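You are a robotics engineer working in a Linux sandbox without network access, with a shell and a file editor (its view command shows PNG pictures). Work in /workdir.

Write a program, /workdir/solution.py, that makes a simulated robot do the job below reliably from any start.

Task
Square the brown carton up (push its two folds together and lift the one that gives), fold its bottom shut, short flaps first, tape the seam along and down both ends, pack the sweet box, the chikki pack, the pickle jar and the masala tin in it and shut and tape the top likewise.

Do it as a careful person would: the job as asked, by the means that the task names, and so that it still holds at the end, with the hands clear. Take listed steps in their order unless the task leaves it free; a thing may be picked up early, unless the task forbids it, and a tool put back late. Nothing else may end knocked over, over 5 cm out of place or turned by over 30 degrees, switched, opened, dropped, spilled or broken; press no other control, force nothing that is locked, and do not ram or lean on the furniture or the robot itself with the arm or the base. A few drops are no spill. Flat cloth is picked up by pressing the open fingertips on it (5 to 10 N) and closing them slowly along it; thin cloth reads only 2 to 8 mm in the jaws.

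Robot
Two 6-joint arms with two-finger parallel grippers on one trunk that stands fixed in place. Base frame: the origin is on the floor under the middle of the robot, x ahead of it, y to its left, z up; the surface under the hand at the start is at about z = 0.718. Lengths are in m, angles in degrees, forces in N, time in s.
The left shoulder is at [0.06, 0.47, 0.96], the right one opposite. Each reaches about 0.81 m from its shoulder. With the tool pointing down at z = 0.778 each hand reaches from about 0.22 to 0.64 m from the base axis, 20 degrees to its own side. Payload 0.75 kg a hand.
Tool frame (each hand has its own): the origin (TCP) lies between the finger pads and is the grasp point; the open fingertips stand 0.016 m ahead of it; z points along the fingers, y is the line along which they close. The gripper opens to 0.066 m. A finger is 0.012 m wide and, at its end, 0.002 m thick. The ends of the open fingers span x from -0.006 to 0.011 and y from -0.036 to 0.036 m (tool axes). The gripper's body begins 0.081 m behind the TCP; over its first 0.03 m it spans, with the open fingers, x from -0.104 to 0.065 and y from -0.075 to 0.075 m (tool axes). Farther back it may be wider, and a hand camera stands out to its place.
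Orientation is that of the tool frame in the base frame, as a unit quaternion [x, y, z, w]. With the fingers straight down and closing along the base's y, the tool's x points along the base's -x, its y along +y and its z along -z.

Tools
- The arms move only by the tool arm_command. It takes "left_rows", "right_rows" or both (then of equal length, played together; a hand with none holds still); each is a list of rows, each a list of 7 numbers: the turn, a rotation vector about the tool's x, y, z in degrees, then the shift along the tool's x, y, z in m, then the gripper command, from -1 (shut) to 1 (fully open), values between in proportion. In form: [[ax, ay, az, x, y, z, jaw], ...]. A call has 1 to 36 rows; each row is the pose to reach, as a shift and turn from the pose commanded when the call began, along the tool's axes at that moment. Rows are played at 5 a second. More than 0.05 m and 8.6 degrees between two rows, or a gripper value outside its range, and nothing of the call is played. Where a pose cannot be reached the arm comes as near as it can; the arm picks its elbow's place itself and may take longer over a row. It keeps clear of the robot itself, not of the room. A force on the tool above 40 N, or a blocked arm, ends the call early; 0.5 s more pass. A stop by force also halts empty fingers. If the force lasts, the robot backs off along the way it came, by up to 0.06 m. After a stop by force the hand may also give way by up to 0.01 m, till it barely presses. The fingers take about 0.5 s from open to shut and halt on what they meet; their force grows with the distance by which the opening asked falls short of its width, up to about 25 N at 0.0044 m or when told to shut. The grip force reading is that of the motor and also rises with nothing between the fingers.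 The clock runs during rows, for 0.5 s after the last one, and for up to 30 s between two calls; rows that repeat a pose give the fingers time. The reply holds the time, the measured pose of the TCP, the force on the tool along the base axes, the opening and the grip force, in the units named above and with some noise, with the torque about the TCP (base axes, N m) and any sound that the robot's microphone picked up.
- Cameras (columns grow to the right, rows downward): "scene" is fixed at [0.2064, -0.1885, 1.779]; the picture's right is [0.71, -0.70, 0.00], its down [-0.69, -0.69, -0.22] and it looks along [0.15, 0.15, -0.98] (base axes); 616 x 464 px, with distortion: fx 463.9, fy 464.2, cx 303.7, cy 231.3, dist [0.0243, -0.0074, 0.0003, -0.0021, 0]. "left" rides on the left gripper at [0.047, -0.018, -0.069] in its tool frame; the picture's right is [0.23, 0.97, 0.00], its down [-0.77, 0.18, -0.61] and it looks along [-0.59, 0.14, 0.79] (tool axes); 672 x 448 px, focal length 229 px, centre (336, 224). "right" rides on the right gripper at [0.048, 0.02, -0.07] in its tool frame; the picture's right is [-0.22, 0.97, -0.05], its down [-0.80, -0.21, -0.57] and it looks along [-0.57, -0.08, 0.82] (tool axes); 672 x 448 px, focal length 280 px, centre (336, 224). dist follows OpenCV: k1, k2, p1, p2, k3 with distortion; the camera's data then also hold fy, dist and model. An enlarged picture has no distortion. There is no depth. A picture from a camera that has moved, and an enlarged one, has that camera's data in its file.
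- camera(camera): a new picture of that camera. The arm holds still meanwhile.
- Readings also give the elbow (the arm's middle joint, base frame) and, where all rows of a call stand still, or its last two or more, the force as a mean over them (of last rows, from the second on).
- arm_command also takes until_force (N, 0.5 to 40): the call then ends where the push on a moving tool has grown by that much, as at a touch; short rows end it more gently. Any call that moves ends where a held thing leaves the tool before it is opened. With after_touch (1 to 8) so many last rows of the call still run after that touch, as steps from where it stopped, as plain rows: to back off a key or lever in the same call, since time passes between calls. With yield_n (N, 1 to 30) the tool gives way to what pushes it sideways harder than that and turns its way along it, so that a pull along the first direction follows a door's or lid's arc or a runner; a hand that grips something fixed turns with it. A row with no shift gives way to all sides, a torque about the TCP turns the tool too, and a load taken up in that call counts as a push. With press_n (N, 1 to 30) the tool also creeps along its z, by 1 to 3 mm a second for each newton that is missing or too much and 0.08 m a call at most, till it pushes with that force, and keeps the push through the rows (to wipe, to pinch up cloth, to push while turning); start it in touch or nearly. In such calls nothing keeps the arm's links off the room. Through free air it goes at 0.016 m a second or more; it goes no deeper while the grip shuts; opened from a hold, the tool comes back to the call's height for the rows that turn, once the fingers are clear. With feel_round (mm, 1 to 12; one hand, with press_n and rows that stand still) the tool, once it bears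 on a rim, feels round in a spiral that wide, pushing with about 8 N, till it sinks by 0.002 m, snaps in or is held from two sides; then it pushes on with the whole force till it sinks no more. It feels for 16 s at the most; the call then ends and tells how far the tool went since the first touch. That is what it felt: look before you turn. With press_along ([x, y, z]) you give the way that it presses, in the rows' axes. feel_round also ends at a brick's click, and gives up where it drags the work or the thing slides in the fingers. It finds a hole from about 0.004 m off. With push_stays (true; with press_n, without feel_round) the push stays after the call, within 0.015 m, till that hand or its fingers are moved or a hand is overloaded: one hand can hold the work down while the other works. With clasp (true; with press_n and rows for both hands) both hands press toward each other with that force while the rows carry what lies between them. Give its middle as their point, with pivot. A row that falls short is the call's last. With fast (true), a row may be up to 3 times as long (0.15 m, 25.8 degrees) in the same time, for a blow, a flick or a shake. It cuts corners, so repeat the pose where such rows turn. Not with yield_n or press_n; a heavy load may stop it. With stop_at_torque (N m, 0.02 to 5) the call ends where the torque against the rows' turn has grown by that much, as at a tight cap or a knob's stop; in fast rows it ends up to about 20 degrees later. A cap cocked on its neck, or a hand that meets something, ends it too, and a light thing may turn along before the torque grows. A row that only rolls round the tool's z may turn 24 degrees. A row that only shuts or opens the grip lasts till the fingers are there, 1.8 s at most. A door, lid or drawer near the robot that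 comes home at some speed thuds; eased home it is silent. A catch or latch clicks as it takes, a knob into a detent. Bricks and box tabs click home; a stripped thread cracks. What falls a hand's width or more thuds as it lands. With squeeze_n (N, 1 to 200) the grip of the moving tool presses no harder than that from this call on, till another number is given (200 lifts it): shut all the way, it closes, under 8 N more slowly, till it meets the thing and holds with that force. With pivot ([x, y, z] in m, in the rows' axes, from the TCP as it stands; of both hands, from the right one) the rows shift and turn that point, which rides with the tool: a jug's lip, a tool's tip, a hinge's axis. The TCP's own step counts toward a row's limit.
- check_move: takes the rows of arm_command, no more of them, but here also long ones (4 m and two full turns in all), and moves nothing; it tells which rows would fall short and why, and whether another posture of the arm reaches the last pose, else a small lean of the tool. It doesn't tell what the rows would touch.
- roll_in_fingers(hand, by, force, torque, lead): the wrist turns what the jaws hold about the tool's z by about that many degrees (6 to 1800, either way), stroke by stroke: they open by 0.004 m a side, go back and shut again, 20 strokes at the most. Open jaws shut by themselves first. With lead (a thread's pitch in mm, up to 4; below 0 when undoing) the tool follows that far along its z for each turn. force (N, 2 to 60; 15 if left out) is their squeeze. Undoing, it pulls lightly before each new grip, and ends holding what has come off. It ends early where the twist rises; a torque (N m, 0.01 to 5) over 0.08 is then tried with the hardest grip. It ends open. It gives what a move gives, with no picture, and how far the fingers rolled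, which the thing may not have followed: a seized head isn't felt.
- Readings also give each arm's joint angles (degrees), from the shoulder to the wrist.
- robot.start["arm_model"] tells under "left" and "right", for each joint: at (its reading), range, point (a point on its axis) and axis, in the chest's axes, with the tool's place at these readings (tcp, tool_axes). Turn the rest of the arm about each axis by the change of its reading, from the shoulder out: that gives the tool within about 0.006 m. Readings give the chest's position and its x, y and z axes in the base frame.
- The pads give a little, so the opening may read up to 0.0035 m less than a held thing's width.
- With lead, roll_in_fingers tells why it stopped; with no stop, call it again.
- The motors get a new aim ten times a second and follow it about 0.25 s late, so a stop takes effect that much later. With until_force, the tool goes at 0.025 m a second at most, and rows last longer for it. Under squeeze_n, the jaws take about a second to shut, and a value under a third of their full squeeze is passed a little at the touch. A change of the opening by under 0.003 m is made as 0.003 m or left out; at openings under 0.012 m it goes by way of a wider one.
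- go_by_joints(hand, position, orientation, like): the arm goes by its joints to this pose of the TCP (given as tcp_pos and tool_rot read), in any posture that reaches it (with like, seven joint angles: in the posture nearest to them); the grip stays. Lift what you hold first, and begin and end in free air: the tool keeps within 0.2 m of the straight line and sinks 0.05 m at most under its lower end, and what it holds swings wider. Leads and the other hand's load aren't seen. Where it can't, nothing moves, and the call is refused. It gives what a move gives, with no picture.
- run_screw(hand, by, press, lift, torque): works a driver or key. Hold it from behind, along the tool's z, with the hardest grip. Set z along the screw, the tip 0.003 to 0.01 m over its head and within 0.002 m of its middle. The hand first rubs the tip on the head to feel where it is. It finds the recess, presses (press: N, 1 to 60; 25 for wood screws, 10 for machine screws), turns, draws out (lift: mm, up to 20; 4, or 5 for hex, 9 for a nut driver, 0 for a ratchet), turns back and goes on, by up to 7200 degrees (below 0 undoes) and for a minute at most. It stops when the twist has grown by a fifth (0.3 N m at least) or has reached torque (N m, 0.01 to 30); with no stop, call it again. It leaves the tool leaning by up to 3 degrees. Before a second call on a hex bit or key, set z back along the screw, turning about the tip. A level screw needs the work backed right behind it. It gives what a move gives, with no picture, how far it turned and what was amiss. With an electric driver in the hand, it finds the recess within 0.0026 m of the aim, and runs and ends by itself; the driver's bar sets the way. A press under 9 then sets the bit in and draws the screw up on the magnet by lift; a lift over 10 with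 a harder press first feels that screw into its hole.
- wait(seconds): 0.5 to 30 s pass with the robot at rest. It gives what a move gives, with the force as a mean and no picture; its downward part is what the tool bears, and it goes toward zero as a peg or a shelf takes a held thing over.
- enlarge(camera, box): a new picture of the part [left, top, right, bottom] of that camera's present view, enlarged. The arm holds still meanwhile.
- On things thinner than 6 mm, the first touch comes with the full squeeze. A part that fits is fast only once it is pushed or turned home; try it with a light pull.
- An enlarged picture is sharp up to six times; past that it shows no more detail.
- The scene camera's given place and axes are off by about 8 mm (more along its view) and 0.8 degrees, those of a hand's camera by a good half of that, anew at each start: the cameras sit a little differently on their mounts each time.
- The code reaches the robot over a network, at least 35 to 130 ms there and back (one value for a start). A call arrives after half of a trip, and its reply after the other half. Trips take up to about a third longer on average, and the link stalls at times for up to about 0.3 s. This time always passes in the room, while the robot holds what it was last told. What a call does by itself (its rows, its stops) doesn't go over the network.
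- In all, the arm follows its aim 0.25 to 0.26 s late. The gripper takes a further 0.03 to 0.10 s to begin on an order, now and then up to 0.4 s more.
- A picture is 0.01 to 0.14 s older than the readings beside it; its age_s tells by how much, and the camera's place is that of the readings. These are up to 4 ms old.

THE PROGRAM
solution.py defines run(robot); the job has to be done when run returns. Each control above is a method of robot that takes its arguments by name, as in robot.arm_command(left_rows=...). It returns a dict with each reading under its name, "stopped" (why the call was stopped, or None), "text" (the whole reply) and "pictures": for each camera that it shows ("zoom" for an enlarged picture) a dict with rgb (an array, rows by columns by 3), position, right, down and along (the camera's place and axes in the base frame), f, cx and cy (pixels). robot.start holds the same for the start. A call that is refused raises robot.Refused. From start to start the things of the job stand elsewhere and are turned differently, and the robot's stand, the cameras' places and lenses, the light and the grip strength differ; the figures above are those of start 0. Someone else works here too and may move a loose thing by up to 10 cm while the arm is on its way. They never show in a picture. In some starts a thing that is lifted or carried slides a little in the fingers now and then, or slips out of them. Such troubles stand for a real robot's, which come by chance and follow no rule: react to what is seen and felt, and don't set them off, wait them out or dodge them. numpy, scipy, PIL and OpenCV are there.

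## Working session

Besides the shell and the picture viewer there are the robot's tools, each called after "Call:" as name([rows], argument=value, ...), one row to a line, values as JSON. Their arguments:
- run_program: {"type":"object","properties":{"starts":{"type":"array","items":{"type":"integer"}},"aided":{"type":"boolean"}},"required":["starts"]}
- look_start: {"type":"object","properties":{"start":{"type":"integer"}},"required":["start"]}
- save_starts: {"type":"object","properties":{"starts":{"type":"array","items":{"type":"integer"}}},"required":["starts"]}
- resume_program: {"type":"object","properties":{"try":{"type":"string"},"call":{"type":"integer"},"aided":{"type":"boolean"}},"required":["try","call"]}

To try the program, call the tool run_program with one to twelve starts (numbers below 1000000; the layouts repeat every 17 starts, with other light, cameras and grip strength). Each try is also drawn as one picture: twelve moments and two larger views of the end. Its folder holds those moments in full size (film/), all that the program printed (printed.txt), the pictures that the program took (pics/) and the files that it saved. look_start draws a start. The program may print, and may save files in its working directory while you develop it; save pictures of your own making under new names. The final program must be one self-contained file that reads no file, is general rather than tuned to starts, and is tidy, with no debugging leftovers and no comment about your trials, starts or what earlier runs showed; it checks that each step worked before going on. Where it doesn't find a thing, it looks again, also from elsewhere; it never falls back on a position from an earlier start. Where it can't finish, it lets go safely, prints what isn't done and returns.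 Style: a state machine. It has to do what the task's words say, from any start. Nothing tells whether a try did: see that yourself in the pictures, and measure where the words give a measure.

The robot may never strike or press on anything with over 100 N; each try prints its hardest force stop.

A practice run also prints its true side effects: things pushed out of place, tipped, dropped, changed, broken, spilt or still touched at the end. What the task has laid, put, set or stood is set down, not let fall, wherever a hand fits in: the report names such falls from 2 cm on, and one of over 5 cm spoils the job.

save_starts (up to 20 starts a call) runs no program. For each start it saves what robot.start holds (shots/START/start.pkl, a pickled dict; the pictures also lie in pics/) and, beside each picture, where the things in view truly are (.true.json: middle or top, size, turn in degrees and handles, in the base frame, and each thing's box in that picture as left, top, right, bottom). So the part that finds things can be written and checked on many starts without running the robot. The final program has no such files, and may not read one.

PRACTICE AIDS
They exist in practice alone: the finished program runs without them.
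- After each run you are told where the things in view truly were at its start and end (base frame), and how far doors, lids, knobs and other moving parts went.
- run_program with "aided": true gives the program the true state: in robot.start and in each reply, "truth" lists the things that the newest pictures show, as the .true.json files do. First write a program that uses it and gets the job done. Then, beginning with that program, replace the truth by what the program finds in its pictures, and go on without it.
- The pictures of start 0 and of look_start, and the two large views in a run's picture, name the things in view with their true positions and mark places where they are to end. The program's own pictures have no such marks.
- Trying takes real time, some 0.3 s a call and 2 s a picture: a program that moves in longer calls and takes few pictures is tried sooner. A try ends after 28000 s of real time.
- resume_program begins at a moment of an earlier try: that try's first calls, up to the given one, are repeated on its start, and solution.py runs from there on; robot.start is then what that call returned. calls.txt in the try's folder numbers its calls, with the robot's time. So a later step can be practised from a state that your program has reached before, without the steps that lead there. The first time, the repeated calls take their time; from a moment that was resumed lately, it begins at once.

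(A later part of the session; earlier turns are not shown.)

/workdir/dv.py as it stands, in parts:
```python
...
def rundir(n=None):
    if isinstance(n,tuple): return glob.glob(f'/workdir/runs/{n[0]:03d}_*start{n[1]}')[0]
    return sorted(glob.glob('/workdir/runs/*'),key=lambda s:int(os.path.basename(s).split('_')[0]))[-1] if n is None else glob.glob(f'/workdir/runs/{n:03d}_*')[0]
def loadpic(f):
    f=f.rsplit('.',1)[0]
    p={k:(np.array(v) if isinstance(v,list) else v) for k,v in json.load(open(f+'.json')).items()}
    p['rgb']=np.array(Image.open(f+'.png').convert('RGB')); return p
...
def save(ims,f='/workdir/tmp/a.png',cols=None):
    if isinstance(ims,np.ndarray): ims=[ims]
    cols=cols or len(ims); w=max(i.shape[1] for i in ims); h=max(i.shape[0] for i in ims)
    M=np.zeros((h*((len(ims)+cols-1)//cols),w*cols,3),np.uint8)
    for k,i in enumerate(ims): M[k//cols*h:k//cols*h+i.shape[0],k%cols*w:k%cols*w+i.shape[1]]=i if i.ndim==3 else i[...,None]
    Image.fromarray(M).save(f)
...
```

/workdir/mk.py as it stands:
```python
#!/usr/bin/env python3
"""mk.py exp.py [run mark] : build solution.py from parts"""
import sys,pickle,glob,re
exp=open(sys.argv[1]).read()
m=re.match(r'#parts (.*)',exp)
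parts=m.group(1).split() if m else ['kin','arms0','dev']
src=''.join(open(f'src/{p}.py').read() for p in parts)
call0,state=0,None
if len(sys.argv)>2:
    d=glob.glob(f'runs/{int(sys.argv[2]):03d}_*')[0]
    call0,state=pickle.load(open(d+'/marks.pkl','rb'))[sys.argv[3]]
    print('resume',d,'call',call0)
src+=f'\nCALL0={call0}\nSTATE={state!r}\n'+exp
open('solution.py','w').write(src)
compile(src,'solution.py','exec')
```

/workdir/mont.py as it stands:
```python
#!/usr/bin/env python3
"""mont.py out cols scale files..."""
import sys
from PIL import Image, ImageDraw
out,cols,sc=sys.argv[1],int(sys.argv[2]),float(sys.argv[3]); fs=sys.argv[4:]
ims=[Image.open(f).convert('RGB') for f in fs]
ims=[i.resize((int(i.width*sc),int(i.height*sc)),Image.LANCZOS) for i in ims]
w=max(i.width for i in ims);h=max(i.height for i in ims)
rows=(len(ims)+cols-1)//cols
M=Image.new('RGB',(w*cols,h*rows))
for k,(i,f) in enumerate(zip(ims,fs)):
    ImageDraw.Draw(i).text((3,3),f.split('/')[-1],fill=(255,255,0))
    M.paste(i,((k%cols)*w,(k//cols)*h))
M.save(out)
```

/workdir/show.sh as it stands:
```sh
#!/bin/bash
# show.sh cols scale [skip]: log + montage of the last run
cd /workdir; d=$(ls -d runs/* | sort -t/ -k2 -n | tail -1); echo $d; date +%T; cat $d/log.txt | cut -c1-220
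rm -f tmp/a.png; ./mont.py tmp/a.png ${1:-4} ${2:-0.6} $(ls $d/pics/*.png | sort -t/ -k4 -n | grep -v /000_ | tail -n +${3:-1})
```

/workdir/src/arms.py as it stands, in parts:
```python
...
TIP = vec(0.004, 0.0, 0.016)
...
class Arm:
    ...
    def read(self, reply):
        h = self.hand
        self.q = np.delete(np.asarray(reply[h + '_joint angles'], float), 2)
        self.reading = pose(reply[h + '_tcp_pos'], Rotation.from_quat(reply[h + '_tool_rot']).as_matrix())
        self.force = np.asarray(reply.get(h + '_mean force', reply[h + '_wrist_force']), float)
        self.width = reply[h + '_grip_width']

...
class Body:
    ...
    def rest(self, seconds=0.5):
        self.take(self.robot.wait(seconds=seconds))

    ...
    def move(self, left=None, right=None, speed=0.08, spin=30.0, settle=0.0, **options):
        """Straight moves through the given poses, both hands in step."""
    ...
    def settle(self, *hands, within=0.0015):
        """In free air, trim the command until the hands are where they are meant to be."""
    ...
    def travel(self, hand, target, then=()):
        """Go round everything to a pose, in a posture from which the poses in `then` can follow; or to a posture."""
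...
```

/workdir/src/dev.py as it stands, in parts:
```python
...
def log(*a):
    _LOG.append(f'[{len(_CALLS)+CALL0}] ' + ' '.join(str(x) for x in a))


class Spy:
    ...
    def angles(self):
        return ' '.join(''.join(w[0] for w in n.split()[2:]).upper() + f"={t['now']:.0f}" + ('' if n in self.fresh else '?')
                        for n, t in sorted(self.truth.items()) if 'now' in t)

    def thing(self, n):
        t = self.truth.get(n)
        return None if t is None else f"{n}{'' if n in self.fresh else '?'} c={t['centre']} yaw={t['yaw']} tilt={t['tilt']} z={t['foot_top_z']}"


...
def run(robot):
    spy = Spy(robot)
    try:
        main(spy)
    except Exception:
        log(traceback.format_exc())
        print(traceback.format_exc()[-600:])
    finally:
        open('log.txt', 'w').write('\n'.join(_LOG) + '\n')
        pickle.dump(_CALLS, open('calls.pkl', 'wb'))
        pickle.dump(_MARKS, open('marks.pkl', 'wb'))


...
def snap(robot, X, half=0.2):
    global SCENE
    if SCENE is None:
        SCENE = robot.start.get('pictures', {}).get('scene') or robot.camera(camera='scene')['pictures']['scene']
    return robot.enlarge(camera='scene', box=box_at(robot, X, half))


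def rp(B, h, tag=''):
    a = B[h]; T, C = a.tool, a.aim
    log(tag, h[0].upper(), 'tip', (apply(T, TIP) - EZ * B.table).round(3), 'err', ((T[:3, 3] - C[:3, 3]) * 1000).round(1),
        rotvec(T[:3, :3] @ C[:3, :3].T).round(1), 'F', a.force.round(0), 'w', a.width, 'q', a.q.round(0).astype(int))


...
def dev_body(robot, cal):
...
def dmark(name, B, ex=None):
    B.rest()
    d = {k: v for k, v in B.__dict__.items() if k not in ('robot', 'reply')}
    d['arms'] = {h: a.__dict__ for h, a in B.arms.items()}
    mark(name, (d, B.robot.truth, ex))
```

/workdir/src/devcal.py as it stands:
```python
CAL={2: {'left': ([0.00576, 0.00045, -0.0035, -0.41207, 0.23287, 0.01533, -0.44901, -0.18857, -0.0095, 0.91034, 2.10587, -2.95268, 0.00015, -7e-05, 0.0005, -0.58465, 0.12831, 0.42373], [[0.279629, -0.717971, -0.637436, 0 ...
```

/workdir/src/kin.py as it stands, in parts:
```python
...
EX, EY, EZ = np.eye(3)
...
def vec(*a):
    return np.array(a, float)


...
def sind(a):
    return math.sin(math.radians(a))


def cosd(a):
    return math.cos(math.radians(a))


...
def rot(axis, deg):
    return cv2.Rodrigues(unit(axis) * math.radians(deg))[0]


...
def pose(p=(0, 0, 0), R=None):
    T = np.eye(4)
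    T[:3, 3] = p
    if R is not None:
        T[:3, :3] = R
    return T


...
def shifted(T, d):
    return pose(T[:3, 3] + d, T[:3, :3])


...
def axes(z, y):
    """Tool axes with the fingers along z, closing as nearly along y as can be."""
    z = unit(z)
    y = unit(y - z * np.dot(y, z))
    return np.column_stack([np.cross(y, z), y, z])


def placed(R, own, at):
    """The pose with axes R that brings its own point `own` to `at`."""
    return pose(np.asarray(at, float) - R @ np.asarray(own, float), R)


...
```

```bash
cd /workdir && ./show.sh 1 1
```

```text
runs/009_start2
09:37:20
[3] chikki pack L tip [0.401 0.256 0.005] err [-2.2  2.5 -0.9] [ 0.4  0.2 -0.2] F [-8.  5.  6.] w 0.0659 q [ 33  35 108  -1  36  23]
[5] up L tip [0.402 0.255 0.103] err [-1.3  2.1 -2.7] [ 0.3  0.5 -0.3] F [-0.  0. -9.] w 0.0458 q [ 33  22 106  -1  51  22]
[5] chikki pack c=[0.403, 0.255, 0.823] yaw=167.0 tilt=1 z=[0.809, 0.837]
[9] chikki pack c=[0.55, 0.484, 0.725] yaw=90.0 tilt=0 z=[0.711, 0.738]
[11] sweet box L tip [0.396 0.143 0.005] err [-2.   1.  -1.3] [0.3 0.4 0. ] F [-6.  8.  5.] w 0.0657 q [45 43 90 -1 45 37]
[13] up L tip [0.396 0.142 0.102] err [-1.8 -0.2 -3.9] [ 0.4  0.5 -0. ] F [-1.  1. -9.] w 0.0481 q [45 32 88 -1 58 38]
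[13] sweet box c=[0.397, 0.142, 0.826] yaw=170.0 tilt=0 z=[0.808, 0.843]
[17] sweet box c=[0.442, 0.485, 0.728] yaw=90.0 tilt=0 z=[0.711, 0.745]
[21] masala tin L tip [0.286 0.13  0.007] err [-0.6 -0.1 -0.6] [0.1 0.4 0. ] F [-5.  8.  5.] w 0.0659 q [ 57  36 106   0  37  29]
[23] up L tip [0.287 0.132 0.105] err [-0.2  1.9 -2.2] [0.5 0.2 0.1] F [ 0.  0. -9.] w 0.0485 q [ 57  23 105  -1  51  30]
[23] masala tin c=[0.287, 0.132, 0.832] yaw=-77.0 tilt=0 z=[0.81, 0.855]
[27] masala tin c=[0.317, 0.482, 0.734] yaw=-47.0 tilt=0 z=[0.711, 0.756]
[29]  R tip [ 0.474 -0.144  0.053] err [-0.7  1.   0.6] [-0.1  0.1  0.1] F [-14. -10.   3.] w 0.0659 q [37 48 69  2 64 33]
[30]  R tip [ 0.473 -0.145  0.012] err [-1.  -0.3 -0.2] [-0.1  0.2  0.2] F [-14. -10.   6.] w 0.0659 q [37 52 70  2 59 33]
[31] press4 R tip [ 0.474 -0.145  0.012] err [-0.2  0.2 -0.9] [-0.1  0.2  0.1] F [-16. -12.  14.] w 0.0657 q [37 52 69  2 59 33]
[32] press8 R tip [ 0.474 -0.145  0.011] err [-0.1  0.3 -1. ] [-0.1  0.2  0.1] F [-5. -3. 22.] w 0.0657 q [37 52 69  2 59 33]
[33] press4 R tip [ 0.474 -0.145  0.012] err [-0.   0.2 -1. ] [0.1 0.2 0.2] F [-4. -2. 17.] w 0.0657 q [37 52 69  2 59 33]
[34]  R tip [ 0.436 -0.081  0.012] err [ 5.5 -5.8 -0.1] [-0.1 -0.4 -0.4] F [-10. -16.  11.] w 0.0654 q [45 55 64  2 62 47]
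[34] dragged BBF=0 BTF=0 BW=178 FBF=0 FTF=0 LBF=0 LTF=0 LW=2 brown carton c=[0.435, -0.009, 0.713] yaw=-86.0 tilt=0 z=[0.711, 0.715]
[36]  R tip [ 0.43  -0.076  0.062] err [ 0.  -0.5 -0.6] [-0.2  0.2 -0.2] F [-0. -1. -8.] w 0.0659 q [46 50 63  2 68 47]
[38] seen BBF=0 BTF=0 BW=178 FBF=0 FTF=0 LBF=0 LTF=0 LW=2 brown carton c=[0.433, -0.007, 0.713] yaw=-86.0 tilt=0 z=[0.711, 0.715]
[39] MARK flat
```

```bash
cd /workdir && cat > exp/e6.py <<'E'
#parts kin vis arms dev devcal
def main(robot):
    cal=CAL[2]; B,ex=dev_body(robot,cal)
    def st(t): log(t,robot.angles(),robot.thing('brown carton'))
    zt=B.table; t=robot.truth['brown carton']; yaw=t['yaw']
    o=vec(*t['centre'][:2],zt); u=rot(EZ,yaw)@EX; v=np.cross(EZ,u)
    P=lambda a,b,z:o+a*u+b*v+z*EZ
    def lean(d,el):
        z=d*cosd(el)-EZ*sind(el)
        return axes(z,np.cross(EZ,d))
    B.things['carton']=(pose(P(0.075,0,0.006),rot(EZ,yaw)),vec(0.185,0.131,0.007))
    L=placed(lean(u,42),TIP,P(-0.116,0,0.0045))
    B.travel('left',shifted(L,EZ*0.04-u*0.01)); B.settle('left'); B.move(left=[shifted(L,-u*0.01),L],speed=0.04); rp(B,'left')
    R=lambda r,a,el=42:placed(lean(-u,el),TIP,P(0.11+r*cosd(a),0,0.0045+r*sind(a)))
    B.travel('right',shifted(R(0.165,0),EZ*0.04)); B.settle('right'); B.move(right=[R(0.165,0)],speed=0.04); rp(B,'right'); st('down')
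    B.move(right=[R(0.142,0)],speed=0.03); rp(B,'right'); rp(B,'left'); st('pushed')
    robot.camera(camera='right'); snap(robot,P(0.075,0,0.05))
    for r,a,el in ((0.141,4,42),(0.14,10,38),(0.135,20,30),(0.13,35,20),(0.13,50,20),(0.13,70,20),(0.13,88,20)):
        B.move(right=R(r,a,el),speed=0.04); rp(B,'right',a); st(a)
        if a in (10,50,88): robot.camera(camera='right'); snap(robot,P(0.075,0,0.05))
    dmark('sq',B)
    for a in (80,70,60,50):
        B.move(right=R(0.13,a,20),speed=0.04); rp(B,'right',a); st(a)
    B.rest(10); st('rest'); snap(robot,P(0.075,0,0.05)); robot.camera(camera='left')
E
./mk.py exp/e6.py 9 flat
```

```text
resume runs/009_start2 call 39
```

Call:
resume_program(try="009_start2", call=39, aided=true)

```text
start 2: the program ran to its end; ended at 94 s after 18 calls; force stops 1, the hardest at 40 N; side effects: carton right is still touched; carton back is still touched; carton left is still touched; picture: runs/010_start2/film.png
truly, at the start (base frame, m): brown carton middle [0.467, -0.07, 0.713], turned -84.0 degrees; sweet box middle [0.398, 0.142, 0.728], turned 170.0 degrees; brown carton inside top [0.418, -0.075, 0.79], turned -84.0 degrees; chikki pack middle [0.403, 0.253, 0.725], turned 167.0 degrees; pickle jar middle [0.271, 0.347, 0.74], turned 69.0 degrees; masala tin middle [0.287, 0.13, 0.734], turned -77.0 degrees; brown carton front bottom flap middle [0.374, -0.079, 0.713], turned to 0.0 degrees (shut 90.0, open 0.0); brown carton left bottom flap middle [0.374, -0.044, 0.719], turned to 0.0 degrees (shut 90.0, open 0.0); brown carton back bottom flap middle [0.388, -0.229, 0.722], turned to 0.0 degrees (shut 90.0, open 0.0); brown carton left wall middle [0.464, -0.035, 0.719], turned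 to 2.0 degrees (shut 90.0, open 0.0); brown carton back wall middle [0.482, -0.22, 0.722], turned to 178.0 degrees (shut 90.0, open 0.0); brown carton left top flap middle [0.553, -0.027, 0.719], turned to 0.0 degrees (shut 90.0, open 0.0); brown carton front top flap middle [0.561, -0.061, 0.713], turned to 0.0 degrees (shut 90.0, open 0.0); brown carton back top flap middle [0.575, -0.21, 0.722], turned to 0.0 degrees (shut 90.0, open 0.0); red tape gun middle [0.501, -0.437, 0.74], turned 9.0 degrees
truly, at the end (base frame, m): brown carton middle [0.435, 0.013, 0.748], turned -86.0 degrees; sweet box middle [0.442, 0.485, 0.728], turned 90.0 degrees; brown carton inside top [0.384, 0.034, 0.82], turned -86.0 degrees; chikki pack middle [0.55, 0.484, 0.725], turned 90.0 degrees; pickle jar middle [0.271, 0.347, 0.74], turned 69.0 degrees; masala tin middle [0.317, 0.482, 0.734], turned -47.0 degrees; brown carton left wall middle [0.433, 0.048, 0.743], turned to 2.1 degrees (shut 90.0, open 0.0); brown carton right wall middle [0.446, -0.162, 0.809], turned to 2.1 degrees (shut 90.0, open 0.0); brown carton right top flap middle [0.536, -0.156, 0.809], turned to -0.0 degrees (shut 90.0, open 0.0); brown carton left top flap middle [0.523, 0.054, 0.743], turned to 0.0 degrees (shut 90.0, open 0.0); brown carton left bottom flap middle [0.343, 0.043, 0.743], turned to 0.0 degrees (shut 90.0, open 0.0); brown carton back wall middle [0.444, -0.126, 0.804], turned to 178.0 degrees (shut 90.0, open 0.0); brown carton back top flap middle [0.538, -0.12, 0.804], turned to 0.0 degrees (shut 90.0, open 0.0); brown carton front top flap middle [0.529, 0.019, 0.748], turned to 0.0 degrees (shut 90.0, open 0.0); brown carton front bottom flap middle [0.342, 0.007, 0.748],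 turned to 0.0 degrees (shut 90.0, open 0.0); brown carton right bottom flap middle [0.357, -0.167, 0.809], turned to -0.0 degrees (shut 90.0, open 0.0)
truly, parts that move: brown carton front bottom flap turns from 90 (shut) to 0 (open) degrees: 0 at the start, 0 to 0 on the way, 0 at the end; brown carton left bottom flap turns from 90 (shut) to 0 (open) degrees: 0 at the start, 0 to 0 on the way, 0 at the end; brown carton back bottom flap turns from 90 (shut) to 0 (open) degrees: 0 at the start, 0 to 0 on the way, 0 at the end; brown carton left wall turns from 90 (shut) to 0 (open) degrees: 2 at the start, 2 to 2.1 on the way, 2.1 at the end; brown carton back wall turns from 90 (shut) to 0 (open) degrees: 178 at the start, 178 to 178 on the way, 178 at the end; brown carton left top flap turns from 90 (shut) to 0 (open) degrees: 0 at the start, 0 to 0 on the way, 0 at the end; brown carton front top flap turns from 90 (shut) to 0 (open) degrees: 0 at the start, 0 to 0 on the way, 0 at the end; brown carton back top flap turns from 90 (shut) to 0 (open) degrees: 0 at the start, 0 to 0 on the way, 0 at the end
e 704, in run
    main(spy)
    ~~~~^^^^^
  File "solution.py", line 787, in main
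    B.move(right=R(r,a,el),speed=0.04); rp(B,'right',a); st(a)
    ~~~~~~^^^^^^^^^^^^^^^^^^^^^^^^^^^^
  File "solution.py", line 521, in move
    self.play(paths, **options)
    ~~~~~~~~~^^^^^^^^^^^^^^^^^^
  File "solution.py", line 505, in play
    raise Trouble('a move was stopped: ' + str(self.reply['stopped']))
<run_path>.Trouble: a move was stopped: stopped in row 5 (right hand): the force on the tool passed its limit at 40 N (the readings are from after the stop); the commanded pose is now the measured one
```

```bash
cd /workdir && ./show.sh 4 0.6
```

```text
runs/010_start2
09:40:06
[41]  L tip [0.425 0.109 0.005] err [-0.1  0.3  0.4] [ 0.2 -0.2  0.1] F [-8.  7.  7.] w 0.0655 q [  31   46  105   91   36 -134]
[43]  R tip [ 0.452 -0.282  0.004] err [-0.1 -0.3 -0.2] [-0.3  0.2 -0. ] F [-10.  -1.   7.] w 0.0659 q [   4   46  103   67   55 -141]
[43] down BBF=0 BTF=0 BW=178 FBF=0 FTF=0 LBF=0 LTF=0 LW=2 brown carton c=[0.433, -0.007, 0.713] yaw=-86.0 tilt=0 z=[0.711, 0.715]
[44]  R tip [ 0.452 -0.261  0.004] err [ 1.2 -2.9 -0.7] [-0.2 -0.3 -0.4] F [-5. -3.  6.] w 0.0659 q [   6   46  103   70   54 -141]
[44]  L tip [0.425 0.109 0.005] err [0.2 0.3 0.3] [ 0.2 -0.2  0.1] F [-9.  7.  8.] w 0.0655 q [  31   46  105   91   36 -134]
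[44] pushed BBF=0 BTF=0 BW=178 FBF=0 FTF=0 LBF=0 LTF=0 LW=2 brown carton c=[0.432, 0.001, 0.713] yaw=-86.0 tilt=0 z=[0.711, 0.715]
[48] 4 R tip [ 0.45  -0.261  0.012] err [-0.1 -4.1 -2.6] [-0.4 -0.1 -0.4] F [ 11.  -3. -11.] w 0.0659 q [   7   45  104   69   54 -140]
[48] 4 BBF=0? BTF=0 BW=178 FBF=0 FTF=0 LBF=0 LTF=0 LW=2 RBF=-0 RTF=-0 RW=2 brown carton c=[0.431, 0.001, 0.715] yaw=-86.0 tilt=1 z=[0.711, 0.719]
[49] 10 R tip [ 0.451 -0.26   0.026] err [ 0.3 -5.2 -3.1] [-0.5  0.4 -0.5] F [  6.  -3. -10.] w 0.0659 q [   5   45  104   71   58 -141]
[49] 10 BBF=0? BTF=0 BW=178 FBF=0 FTF=0 LBF=0 LTF=0 LW=2 RBF=-0 RTF=-0 RW=2 brown carton c=[0.431, 0.001, 0.719] yaw=-87.0 tilt=3 z=[0.711, 0.728]
[52] 20 R tip [ 0.454 -0.255  0.048] err [  4.1 -11.8  -2.2] [-0.9 -0.3 -1.2] F [ -2. -10.   6.] w 0.0659 q [   4   45  104   76   64 -144]
[52] 20 BBF=0? BTF=0 BW=178 FBF=0 FTF=0 LBF=0 LTF=0 LW=2 RBF=-0 RTF=-0 RW=2 brown carton c=[0.431, 0.003, 0.726] yaw=-87.0 tilt=7 z=[0.711, 0.741]
[53] 35 R tip [ 0.458 -0.244  0.079] err [  9.  -21.2  -0.1] [-1.1 -1.2 -1.6] F [ -8. -25.  11.] w 0.0659 q [   3   45  104   82   72 -148]
[53] 35 BBF=0? BTF=0 BW=178 FBF=0 FTF=0 LBF=0 LTF=0 LW=2 RBF=-0 RTF=-0 RW=2 brown carton c=[0.435, 0.009, 0.735] yaw=-86.0 tilt=12 z=[0.711, 0.759]
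[54] 50 R tip [ 0.47  -0.238  0.108] err [ 22.6 -37.7   3.6] [-0.6 -1.5 -4.4] F [ 12. -33.  -3.] w 0.0659 q [   4   42  104   84   71 -144]
[54] 50 BBF=0? BTF=0 BW=178 FBF=0 FTF=0 LBF=0 LTF=0 LW=2 RBF=-0 RTF=-0 RW=2 brown carton c=[0.435, 0.011, 0.744] yaw=-86.0 tilt=16 z=[0.711, 0.776]
[57] TEXT stops so far: 1, the hardest at 40 N
[57] TEXT stopped in row 5 (right hand): the force on the tool passed its limit at 40 N (the readings are from after the stop); the commanded pose is now the measured one
[57] Traceback (most recent call last):
  File "solution.py", line 704, in run
    main(spy)
    ~~~~^^^^^
  File "solution.py", line 787, in main
    B.move(right=R(r,a,el),speed=0.04); rp(B,'right',a); st(a)
    ~~~~~~^^^^^^^^^^^^^^^^^^^^^^^^^^^^
  File "solution.py", line 521, in move
    self.play(paths, **options)
    ~~~~~~~~~^^^^^^^^^^^^^^^^^^
  File "solution.py", line 505, in play
    raise Trouble('a move was stopped: ' + str(self.reply['stopped']))
<run_path>.Trouble: a move was stopped: stopped in row 5 (right hand): the force on the tool passed its limit at 40 N (the readings are from after the stop); the commanded pose is now the measured one
```

View /workdir/tmp/a.png

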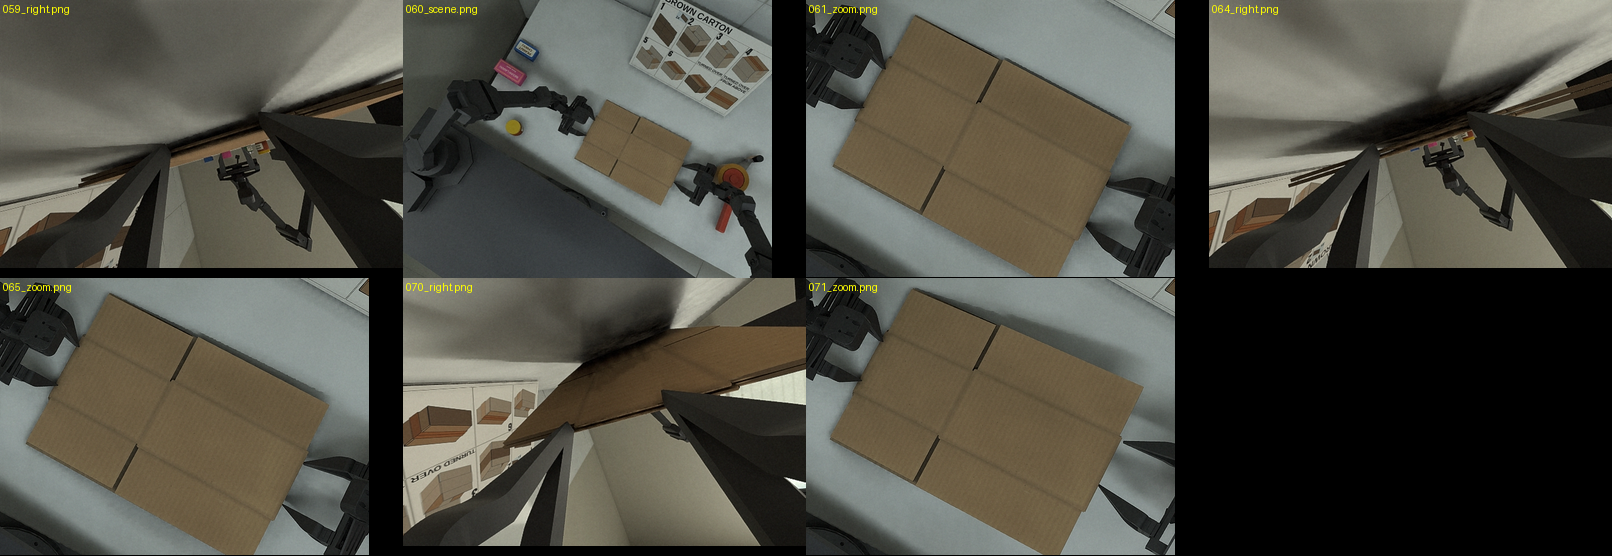

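```bash
cd /workdir && sed -i 's/print(traceback.format_exc()\[-600:\])/print(traceback.format_exc()[-150:])/' src/dev.py && cat > exp/e6.py <<'E'
#parts kin vis arms dev devcal
def main(robot):
    cal=CAL[2]; B,ex=dev_body(robot,cal)
    def lw(): return max((robot.truth[n]['now'] for n in ('brown carton left wall','brown carton right wall') if n in robot.fresh),default=-1)
    def st(t): log(t,'LW',lw(),robot.thing('brown carton'))
    zt=B.table; t=robot.truth['brown carton']; yaw=t['yaw']
    o=vec(*t['centre'][:2],zt); u=rot(EZ,yaw)@EX; v=np.cross(EZ,u)
    P=lambda a,b,z:o+a*u+b*v+z*EZ
    def lean(d,el):
        z=d*cosd(el)-EZ*sind(el)
        return axes(z,np.cross(EZ,d))
    CO=vec(-0.001,0,0.016)
    B.things['carton']=(pose(P(0.075,0,0.006),rot(EZ,yaw)),vec(0.185,0.131,0.007))
    L=placed(lean(u,66),CO,P(-0.111,0,0.0035))
    B.travel('left',shifted(L,EZ*0.04-u*0.01)); B.settle('left'); B.move(left=[shifted(L,-u*0.01),L],speed=0.04); rp(B,'left')
    R=lambda r,a,el=42:placed(lean(-u,el),CO,P(0.11+r*cosd(a),0,0.0037+r*sind(a)))
    B.travel('right',shifted(R(0.16,2.4),EZ*0.04)); B.settle('right'); B.move(right=[R(0.16,2.4),R(0.149,2.4)],speed=0.04); rp(B,'right'); st('down')
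    robot.camera(camera='right'); robot.camera(camera='left')
    a=2.4
    for f in (5,10,15,20,25):
        B['left'].push=(u*f,CO); B['right'].push=(-u*f,CO)
        a+=2
        B.move(left=L,right=R(0.149,a),speed=0.01); rp(B,'right',f); rp(B,'left'); st('pushed')
        if lw()>4: break
    robot.camera(camera='right'); robot.camera(camera='left')
    if lw()<4: return
    B['left'].push=(u*3,CO); B['right'].push=(-u*3,CO)
    for r,a,el in ((0.149,20,30),(0.148,35,20),(0.146,50,20),(0.146,70,20),(0.146,88,20)):
        B.move(left=placed(lean(u,42),CO,P(-0.113,0,0.008)),right=R(r,a,el),speed=0.04); rp(B,'right',a); st(a)
        if a in (50,88): robot.camera(camera='right'); snap(robot,P(0.075,0,0.05))
    dmark('sq',B)
    for a in (80,70,60,50):
        B.move(right=R(0.146,a,20),speed=0.04); rp(B,'right',a); st(a)
    B.rest(10); st('rest')
E
./mk.py exp/e6.py 9 flat
```

```text
resume runs/009_start2 call 39
```

Call:
resume_program(try="009_start2", call=39, aided=true)

```text
start 2: the program ran to its end; ended at 92 s after 14 calls; force stops 0; side effects: none; picture: runs/011_start2/film.png
truly, at the start (base frame, m): brown carton middle [0.467, -0.07, 0.713], turned -84.0 degrees; sweet box middle [0.398, 0.142, 0.728], turned 170.0 degrees; brown carton inside top [0.418, -0.075, 0.79], turned -84.0 degrees; chikki pack middle [0.403, 0.253, 0.725], turned 167.0 degrees; pickle jar middle [0.271, 0.347, 0.74], turned 69.0 degrees; masala tin middle [0.287, 0.13, 0.734], turned -77.0 degrees; brown carton front bottom flap middle [0.374, -0.079, 0.713], turned to 0.0 degrees (shut 90.0, open 0.0); brown carton left bottom flap middle [0.374, -0.044, 0.719], turned to 0.0 degrees (shut 90.0, open 0.0); brown carton back bottom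 flap middle [0.388, -0.229, 0.722], turned to 0.0 degrees (shut 90.0, open 0.0); brown carton left wall middle [0.464, -0.035, 0.719], turned to 2.0 degrees (shut 90.0, open 0.0); brown carton back wall middle [0.482, -0.22, 0.722], turned to 178.0 degrees (shut 90.0, open 0.0); brown carton left top flap middle [0.553, -0.027, 0.719], turned to 0.0 degrees (shut 90.0, open 0.0); brown carton front top flap middle [0.561, -0.061, 0.713], turned to 0.0 degrees (shut 90.0, open 0.0); brown carton back top flap middle [0.575, -0.21, 0.722], turned to 0.0 degrees (shut 90.0, open 0.0); red tape gun middle [0.501, -0.437, 0.74], turned 9.0 degrees
truly, at the end (base frame, m): brown carton middle [0.431, -0.024, 0.713], turned -86.0 degrees; sweet box middle [0.442, 0.485, 0.728], turned 90.0 degrees; brown carton inside top [0.381, -0.027, 0.79], turned -86.0 degrees; chikki pack middle [0.55, 0.484, 0.725], turned 90.0 degrees; pickle jar middle [0.271, 0.347, 0.74], turned 69.0 degrees; masala tin middle [0.317, 0.482, 0.734], turned -47.0 degrees; brown carton right wall middle [0.444, -0.208, 0.716], turned to 2.0 degrees (shut 90.0, open 0.0); brown carton left wall middle [0.428, 0.011, 0.719], turned to 2.0 degrees (shut 90.0, open 0.0); brown carton back wall middle [0.442, -0.173, 0.722], turned to 178.0 degrees (shut 90.0, open 0.0); brown carton left bottom flap middle [0.339, 0.005, 0.719], turned to 0.0 degrees (shut 90.0, open 0.0); brown carton right top flap middle [0.534, -0.202, 0.716], turned to 0.1 degrees (shut 90.0, open 0.0); brown carton back bottom flap middle [0.348, -0.18, 0.722], turned to 0.0 degrees (shut 90.0, open 0.0); brown carton left top flap middle [0.518, 0.018, 0.719], turned to 0.0 degrees (shut 90.0, open 0.0); brown carton back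 top flap middle [0.535, -0.167, 0.722], turned to 0.0 degrees (shut 90.0, open 0.0); brown carton front bottom flap middle [0.337, -0.03, 0.713], turned to 0.1 degrees (shut 90.0, open 0.0); brown carton front top flap middle [0.525, -0.017, 0.713], turned to 0.1 degrees (shut 90.0, open 0.0)
truly, parts that move: brown carton front bottom flap turns from 90 (shut) to 0 (open) degrees: 0 at the start, 0 to 0.1 on the way, 0.1 at the end; brown carton left bottom flap turns from 90 (shut) to 0 (open) degrees: 0 at the start, 0 to 0 on the way, 0 at the end; brown carton back bottom flap turns from 90 (shut) to 0 (open) degrees: 0 at the start, 0 to 0 on the way, 0 at the end; brown carton left wall turns from 90 (shut) to 0 (open) degrees: 2 at the start, 2 to 2 on the way, 2 at the end; brown carton back wall turns from 90 (shut) to 0 (open) degrees: 178 at the start, 178 to 178 on the way, 178 at the end; brown carton left top flap turns from 90 (shut) to 0 (open) degrees: 0 at the start, 0 to 0 on the way, 0 at the end; brown carton front top flap turns from 90 (shut) to 0 (open) degrees: 0 at the start, 0 to 0.1 on the way, 0.1 at the end; brown carton back top flap turns from 90 (shut) to 0 (open) degrees: 0 at the start, 0 to 0 on the way, 0 at the end
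```

```bash
cd /workdir && sed -i 's#grep -v /000_#grep -v -e /000_ -e "${NOSCENE:-_scene}"#' show.sh && ./show.sh 4 0.6
```

```text
runs/011_start2
09:41:29
[42]  L tip [0.423 0.108 0.   ] err [-1.7 -0.2 -1.3] [-0.1 -0.  -0.3] F [-10.  10.   6.] w 0.0655 q [ 38  44  95  35  29 -75]
[44]  R tip [ 0.451 -0.27   0.006] err [-0.6 -1.5 -0.2] [-0.3  0.   0.1] F [-7. -4.  7.] w 0.0659 q [   5   46  104   68   54 -141]
[44] down LW 2.0 brown carton? c=[0.433, -0.007, 0.713] yaw=-86.0 tilt=0 z=[0.711, 0.715]
[47] 5 R tip [ 0.451 -0.267  0.012] err [-0.5  1.5  0.6] [ 0.1 -0.  -0.2] F [ 11.  -4. -11.] w 0.0659 q [   6   45  104   69   55 -140]
[47]  L tip [0.424 0.105 0.002] err [-1.1 -3.6  0.1] [-0.3  0.3  0. ] F [-2.  6.  3.] w 0.0655 q [ 39  44  94  36  29 -74]
[47] pushed LW 2.0 brown carton c=[0.432, -0.01, 0.714] yaw=-86.0 tilt=1 z=[0.711, 0.717]
[48] 10 R tip [ 0.446 -0.253  0.021] err [-4.6 14.1  4.4] [1.  0.5 0.8] F [ 11.   2. -10.] w 0.0659 q [   7   44  104   69   56 -139]
[48]  L tip [0.417 0.095 0.003] err [ -7.9 -13.2   1.2] [-1.   0.5 -0.2] F [-4.  6.  1.] w 0.0655 q [ 40  44  94  37  29 -74]
[48] pushed LW 2.0 brown carton c=[0.432, -0.019, 0.713] yaw=-86.0 tilt=0 z=[0.711, 0.715]
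[49] 15 R tip [ 0.445 -0.246  0.028] err [-6.3 20.2  6.3] [2.1 0.5 1.1] F [ 10.   1. -10.] w 0.0659 q [   8   44  104   70   56 -139]
[49]  L tip [0.415 0.088 0.006] err [ -9.3 -20.1   4.1] [-1.8  0.7  0.3] F [-4.  5. -2.] w 0.0655 q [ 40  44  94  38  29 -74]
[49] pushed LW 2.0 brown carton c=[0.432, -0.02, 0.713] yaw=-86.0 tilt=0 z=[0.711, 0.715]
[50] 20 R tip [ 0.441 -0.238  0.034] err [-9.8 28.1  7. ] [2.8 1.  1.7] F [  9.   1. -10.] w 0.0659 q [   9   43  105   70   57 -138]
[50]  L tip [0.413 0.082 0.007] err [-11.3 -25.9   5.5] [-2.5  0.7  0.3] F [-3.  4. -4.] w 0.0655 q [ 41  44  93  39  29 -74]
[50] pushed LW 2.0 brown carton c=[0.431, -0.023, 0.713] yaw=-86.0 tilt=0 z=[0.711, 0.715]
[51] 25 R tip [ 0.439 -0.229  0.043] err [-11.3  35.5  10.3] [3.4 1.3 1.6] F [ 10.   1. -10.] w 0.0659 q [  10   42  105   71   57 -137]
[51]  L tip [0.412 0.071 0.012] err [-12.3 -35.9  10.4] [-3.8  0.8  0.6] F [ 5. -3. -6.] w 0.0655 q [ 42  44  93  40  29 -75]
[51] pushed LW 2.0 brown carton c=[0.431, -0.024, 0.713] yaw=-86.0 tilt=0 z=[0.711, 0.715]
```

View /workdir/tmp/a.png

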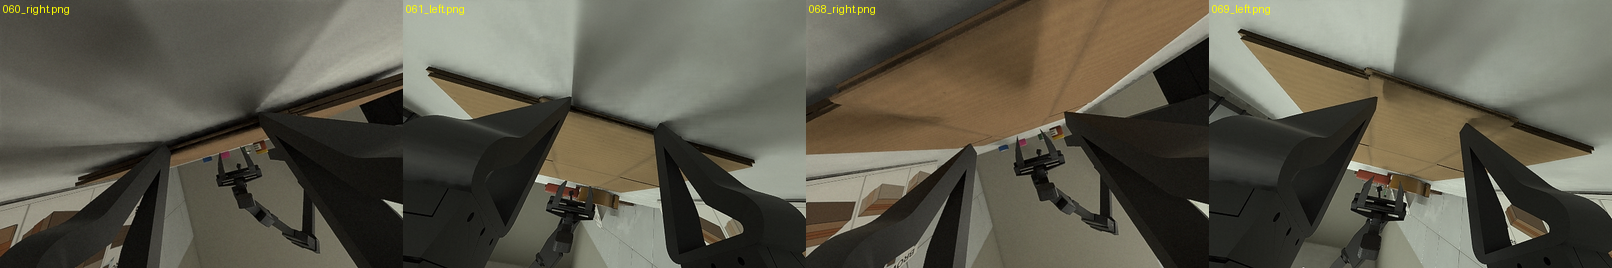

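```bash
cd /workdir && cat > tmp/t.py <<'E'
from dv import *
d=rundir(11)+'/pics/'
def crop(f,b,s=4):
    im=loadpic(d+f)['rgb'][b[1]:b[3],b[0]:b[2]]
    return cv2.resize((255*(im/255.)**0.55).astype(np.uint8),None,fx=s,fy=s,interpolation=cv2.INTER_CUBIC)
save([crop('069_left.png',(200,70,400,200)),crop('069_left.png',(400,140,600,270)),crop('068_right.png',(0,70,200,200)),crop('060_right.png',(330,130,530,260))],cols=2)
E
python3 tmp/t.py
```

```text
(no output)
```

View /workdir/tmp/a.png

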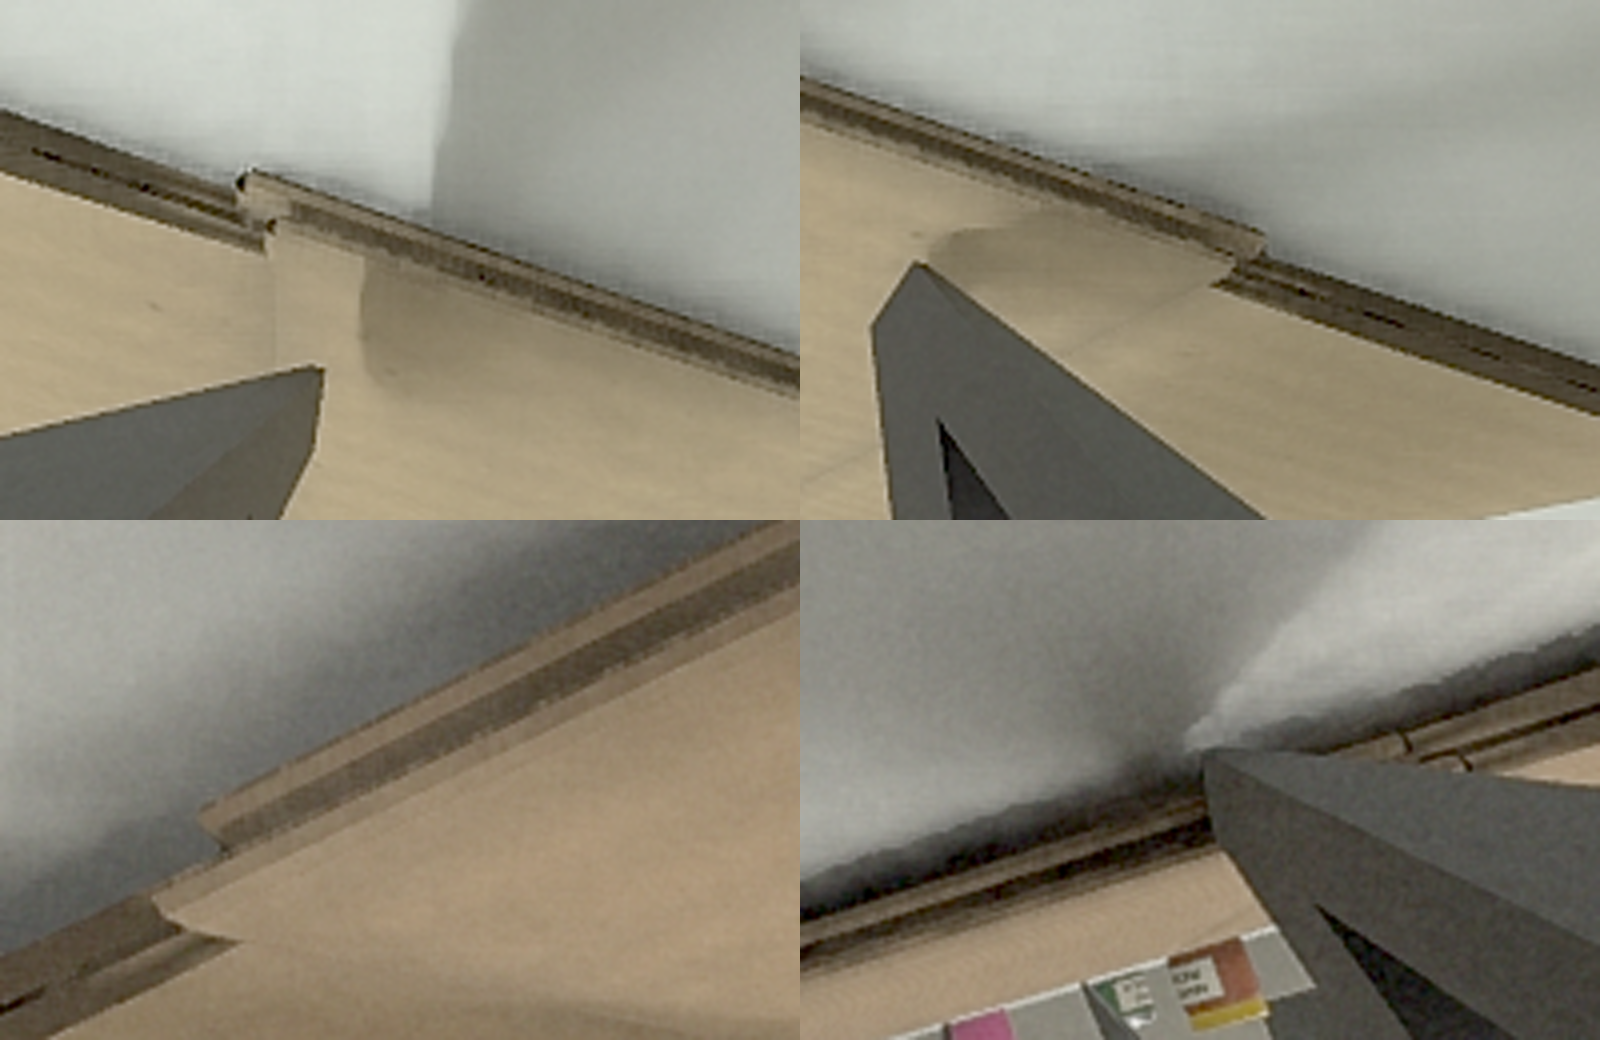

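```bash
cd /workdir && python3 - <<'E'
s=open('exp/e6.py').read()
s=s.replace("L=placed(lean(u,66),CO,P(-0.111,0,0.0035))","L=placed(lean(u,84),CO,P(-0.115,0,0.0005))")
s=s.replace("R=lambda r,a,el=42","R=lambda r,a,el=50")
s=s.replace("shifted(R(0.16,2.4),EZ*0.04)","shifted(R(0.165,1),EZ*0.04)").replace("[R(0.16,2.4),R(0.149,2.4)]","[R(0.165,0.8),R(0.149,0.8)]")
s=s.replace("""    a=2.4
    for f in (5,10,15,20,25):
        B['left'].push=(u*f,CO); B['right'].push=(-u*f,CO)
        a+=2
""","""    for f,a in ((5,0.8),(10,0.8),(10,3),(15,4),(20,5),(25,6),(30,7)):
        B['left'].push=(u*f-EZ*3,CO); B['right'].push=(-u*f,CO)
""")
open('exp/e6.py','w').write(s)
E
./mk.py exp/e6.py 9 flat
```

```text
resume runs/009_start2 call 39
```

Call:
resume_program(try="009_start2", call=39, aided=true)

```text
start 2: the program ran to its end; ended at 116 s after 30 calls; force stops 0; side effects: none; picture: runs/012_start2/film.png
truly, at the start (base frame, m): brown carton middle [0.467, -0.07, 0.713], turned -84.0 degrees; sweet box middle [0.398, 0.142, 0.728], turned 170.0 degrees; brown carton inside top [0.418, -0.075, 0.79], turned -84.0 degrees; chikki pack middle [0.403, 0.253, 0.725], turned 167.0 degrees; pickle jar middle [0.271, 0.347, 0.74], turned 69.0 degrees; masala tin middle [0.287, 0.13, 0.734], turned -77.0 degrees; brown carton front bottom flap middle [0.374, -0.079, 0.713], turned to 0.0 degrees (shut 90.0, open 0.0); brown carton left bottom flap middle [0.374, -0.044, 0.719], turned to 0.0 degrees (shut 90.0, open 0.0); brown carton back bottom flap middle [0.388, -0.229, 0.722], turned to 0.0 degrees (shut 90.0, open 0.0); brown carton left wall middle [0.464, -0.035, 0.719], turned to 2.0 degrees (shut 90.0, open 0.0); brown carton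 back wall middle [0.482, -0.22, 0.722], turned to 178.0 degrees (shut 90.0, open 0.0); brown carton left top flap middle [0.553, -0.027, 0.719], turned to 0.0 degrees (shut 90.0, open 0.0); brown carton front top flap middle [0.561, -0.061, 0.713], turned to 0.0 degrees (shut 90.0, open 0.0); brown carton back top flap middle [0.575, -0.21, 0.722], turned to 0.0 degrees (shut 90.0, open 0.0); red tape gun middle [0.501, -0.437, 0.74], turned 9.0 degrees
truly, at the end (base frame, m): brown carton middle [0.434, -0.003, 0.713], turned -85.0 degrees; sweet box middle [0.442, 0.485, 0.728], turned 90.0 degrees; brown carton inside top [0.384, -0.008, 0.79], turned -85.0 degrees; chikki pack middle [0.55, 0.484, 0.725], turned 90.0 degrees; pickle jar middle [0.271, 0.347, 0.74], turned 69.0 degrees; masala tin middle [0.317, 0.482, 0.734], turned -47.0 degrees; brown carton left wall middle [0.43, 0.032, 0.723], turned to 4.6 degrees (shut 90.0, open 0.0); brown carton back wall middle [0.448, -0.152, 0.729], turned to 175.4 degrees (shut 90.0, open 0.0); brown carton left bottom flap middle [0.341, 0.023, 0.724], turned to -1.1 degrees (shut 90.0, open 0.0); brown carton left top flap middle [0.52, 0.04, 0.723], turned to 0.0 degrees (shut 90.0, open 0.0); brown carton back bottom flap middle [0.355, -0.161, 0.729], turned to 0.0 degrees (shut 90.0, open 0.0); brown carton front bottom flap middle [0.34, -0.012, 0.714], turned to 1.2 degrees (shut 90.0, open 0.0); brown carton front top flap middle [0.527, 0.006, 0.713], turned to 0.3 degrees (shut 90.0, open 0.0); brown carton back top flap middle [0.541, -0.143, 0.729], turned to 0.0 degrees (shut 90.0, open 0.0); red tape gun middle [0.501, -0.437, 0.74], turned 9.0 degrees; leaflet middle [0.827, -0.089, 0.844], turned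 -88.0 degrees
truly, parts that move: brown carton front bottom flap turns from 90 (shut) to 0 (open) degrees: 0 at the start, 0 to 2.1 on the way, 1.2 at the end; brown carton left bottom flap turns from 90 (shut) to 0 (open) degrees: 0 at the start, -1.4 to 0 on the way, -1.1 at the end; brown carton back bottom flap turns from 90 (shut) to 0 (open) degrees: 0 at the start, 0 to 0 on the way, 0 at the end; brown carton left wall turns from 90 (shut) to 0 (open) degrees: 2 at the start, 2 to 5.9 on the way, 4.6 at the end; brown carton back wall turns from 90 (shut) to 0 (open) degrees: 178 at the start, 174.1 to 178 on the way, 175.4 at the end; brown carton left top flap turns from 90 (shut) to 0 (open) degrees: 0 at the start, 0 to 0 on the way, 0 at the end; brown carton front top flap turns from 90 (shut) to 0 (open) degrees: 0 at the start, 0 to 0.3 on the way, 0.3 at the end; brown carton back top flap turns from 90 (shut) to 0 (open) degrees: 0 at the start, 0 to 0 on the way, 0 at the end
```

```bash
cd /workdir && ./show.sh 4 0.6
```

```text
runs/012_start2
09:43:42
[44]  L tip [0.423 0.113 0.   ] err [-1.4  0.   0.2] [-0.1 -0.1 -0.1] F [-11.  11.   5.] w 0.0655 q [ 44  48  82   5  45 -43]
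[46]  R tip [ 0.456 -0.278  0.003] err [ 4.4 -8.8  0.6] [-0.4 -0.3 -1. ] F [ -6. -11.  11.] w 0.0657 q [   7   44  104   62   48 -133]
[46] down LW 2.0 brown carton? c=[0.433, -0.007, 0.713] yaw=-86.0 tilt=0 z=[0.711, 0.715]
[49] 5 R tip [ 0.454 -0.268  0.003] err [2.2 0.7 0.6] [ 0.2 -0.2 -0.4] F [-8. -8.  6.] w 0.0659 q [   8   44  104   63   48 -133]
[49]  L tip [ 0.421  0.11  -0.001] err [-3.6 -2.8 -1.2] [-0.2  0.3  0.1] F [-9. 13.  8.] w 0.0655 q [ 44  48  82   5  45 -43]
[49] pushed LW 2.0 brown carton c=[0.433, -0.006, 0.713] yaw=-86.0 tilt=0 z=[0.711, 0.715]
[50] 10 R tip [ 0.454 -0.268  0.004] err [2.6 1.  1. ] [ 0.3 -0.3 -0.4] F [  0. -14.   4.] w 0.0659 q [   8   44  104   63   48 -133]
[50]  L tip [ 0.422  0.11  -0.001] err [-2.9 -2.9 -1.1] [-0.3  0.3  0.2] F [-5. 17.  7.] w 0.0655 q [ 44  48  82   5  45 -43]
[50] pushed LW 2.0 brown carton c=[0.433, -0.006, 0.713] yaw=-86.0 tilt=0 z=[0.711, 0.715]
[51] 10 R tip [ 0.453 -0.268  0.01 ] err [1.7 1.1 1.3] [ 0.5  0.1 -0.2] F [ 11. -11. -10.] w 0.0659 q [   8   43  104   62   49 -132]
[51]  L tip [ 0.422  0.109 -0.001] err [-2.7 -3.3 -1. ] [-0.4  0.3  0.3] F [-6. 17.  7.] w 0.0655 q [ 44  48  82   5  44 -43]
[51] pushed LW 4.1 brown carton c=[0.433, -0.006, 0.713] yaw=-86.0 tilt=0 z=[0.711, 0.715]
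[54] 20 R tip [ 0.45 -0.26  0.05] err [-0.2 -1.  -0.3] [-0.1  0.  -0.3] F [-10.  -5.   6.] w 0.0659 q [   3   45  104   75   66 -145]
[54] 20 LW 4.6 brown carton c=[0.43, -0.002, 0.728] yaw=-86.0 tilt=6 z=[0.714, 0.742]
[55] 35 R tip [ 0.454 -0.246  0.084] err [ 4.5 -6.9  0.2] [-0.2 -0.6 -0.8] F [ -6. -11.   7.] w 0.0659 q [   2   45  104   81   74 -147]
[55] 35 LW 5.9 brown carton c=[0.432, 0.005, 0.736] yaw=-86.0 tilt=11 z=[0.712, 0.76]
[56] 50 R tip [ 0.445 -0.209  0.11 ] err [-1.8  2.6 -0.4] [-0.1 -0.2  0.4] F [12.  1. -9.] w 0.0659 q [   8   41  105   83   72 -143]
[56] 50 LW 4.6 brown carton c=[0.434, -0.003, 0.713] yaw=-85.0 tilt=0 z=[0.711, 0.715]
[60] 70 R tip [ 0.441 -0.166  0.135] err [-3.1  2.5 -1.1] [-0.2  0.2  0.5] F [-3. -1. -8.] w 0.0659 q [  14   38  105   86   69 -138]
[60] 70 LW 4.6 brown carton c=[0.434, -0.003, 0.713] yaw=-85.0 tilt=0 z=[0.711, 0.715]
[61] 88 R tip [ 0.439 -0.121  0.148] err [-2.4  3.   3.4] [ 0.1 -0.3  0.6] F [-4. -3. -4.] w 0.0659 q [  20   37  102   90   66 -136]
[61] 88 LW 4.6 brown carton c=[0.434, -0.003, 0.713] yaw=-85.0 tilt=0 z=[0.711, 0.715]
[64] MARK sq
[65] 80 R tip [ 0.439 -0.14   0.143] err [-3.6  3.5  0.3] [ 0.1 -0.1  0.4] F [12.  5. -8.] w 0.0659 q [  17   37  104   89   67 -137]
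[65] 80 LW 4.6 brown carton c=[0.434, -0.003, 0.713] yaw=-85.0 tilt=0 z=[0.711, 0.715]
[66] 70 R tip [ 0.441 -0.164  0.138] err [-3.   3.9  1.6] [ 0.1 -0.3  0.3] F [3. 2. 3.] w 0.0659 q [  14   37  105   87   69 -139]
[66] 70 LW 4.6 brown carton c=[0.434, -0.003, 0.713] yaw=-85.0 tilt=0 z=[0.711, 0.715]
[67] 60 R tip [ 0.444 -0.187  0.126] err [-2.3  3.8  0.4] [ 0.2 -0.2  0.3] F [3. 2. 3.] w 0.0659 q [  11   39  105   85   71 -141]
[67] 60 LW 4.6 brown carton c=[0.434, -0.003, 0.713] yaw=-85.0 tilt=0 z=[0.711, 0.715]
[68] 50 R tip [ 0.444 -0.207  0.112] err [-3.1  4.5  0.7] [0.2 0.  0.4] F [1. 2. 4.] w 0.0659 q [   8   41  105   84   72 -143]
[68] 50 LW 4.6 brown carton c=[0.434, -0.003, 0.713] yaw=-85.0 tilt=0 z=[0.711, 0.715]
[69] rest LW 4.6 brown carton c=[0.434, -0.003, 0.713] yaw=-85.0 tilt=0 z=[0.711, 0.715]
```

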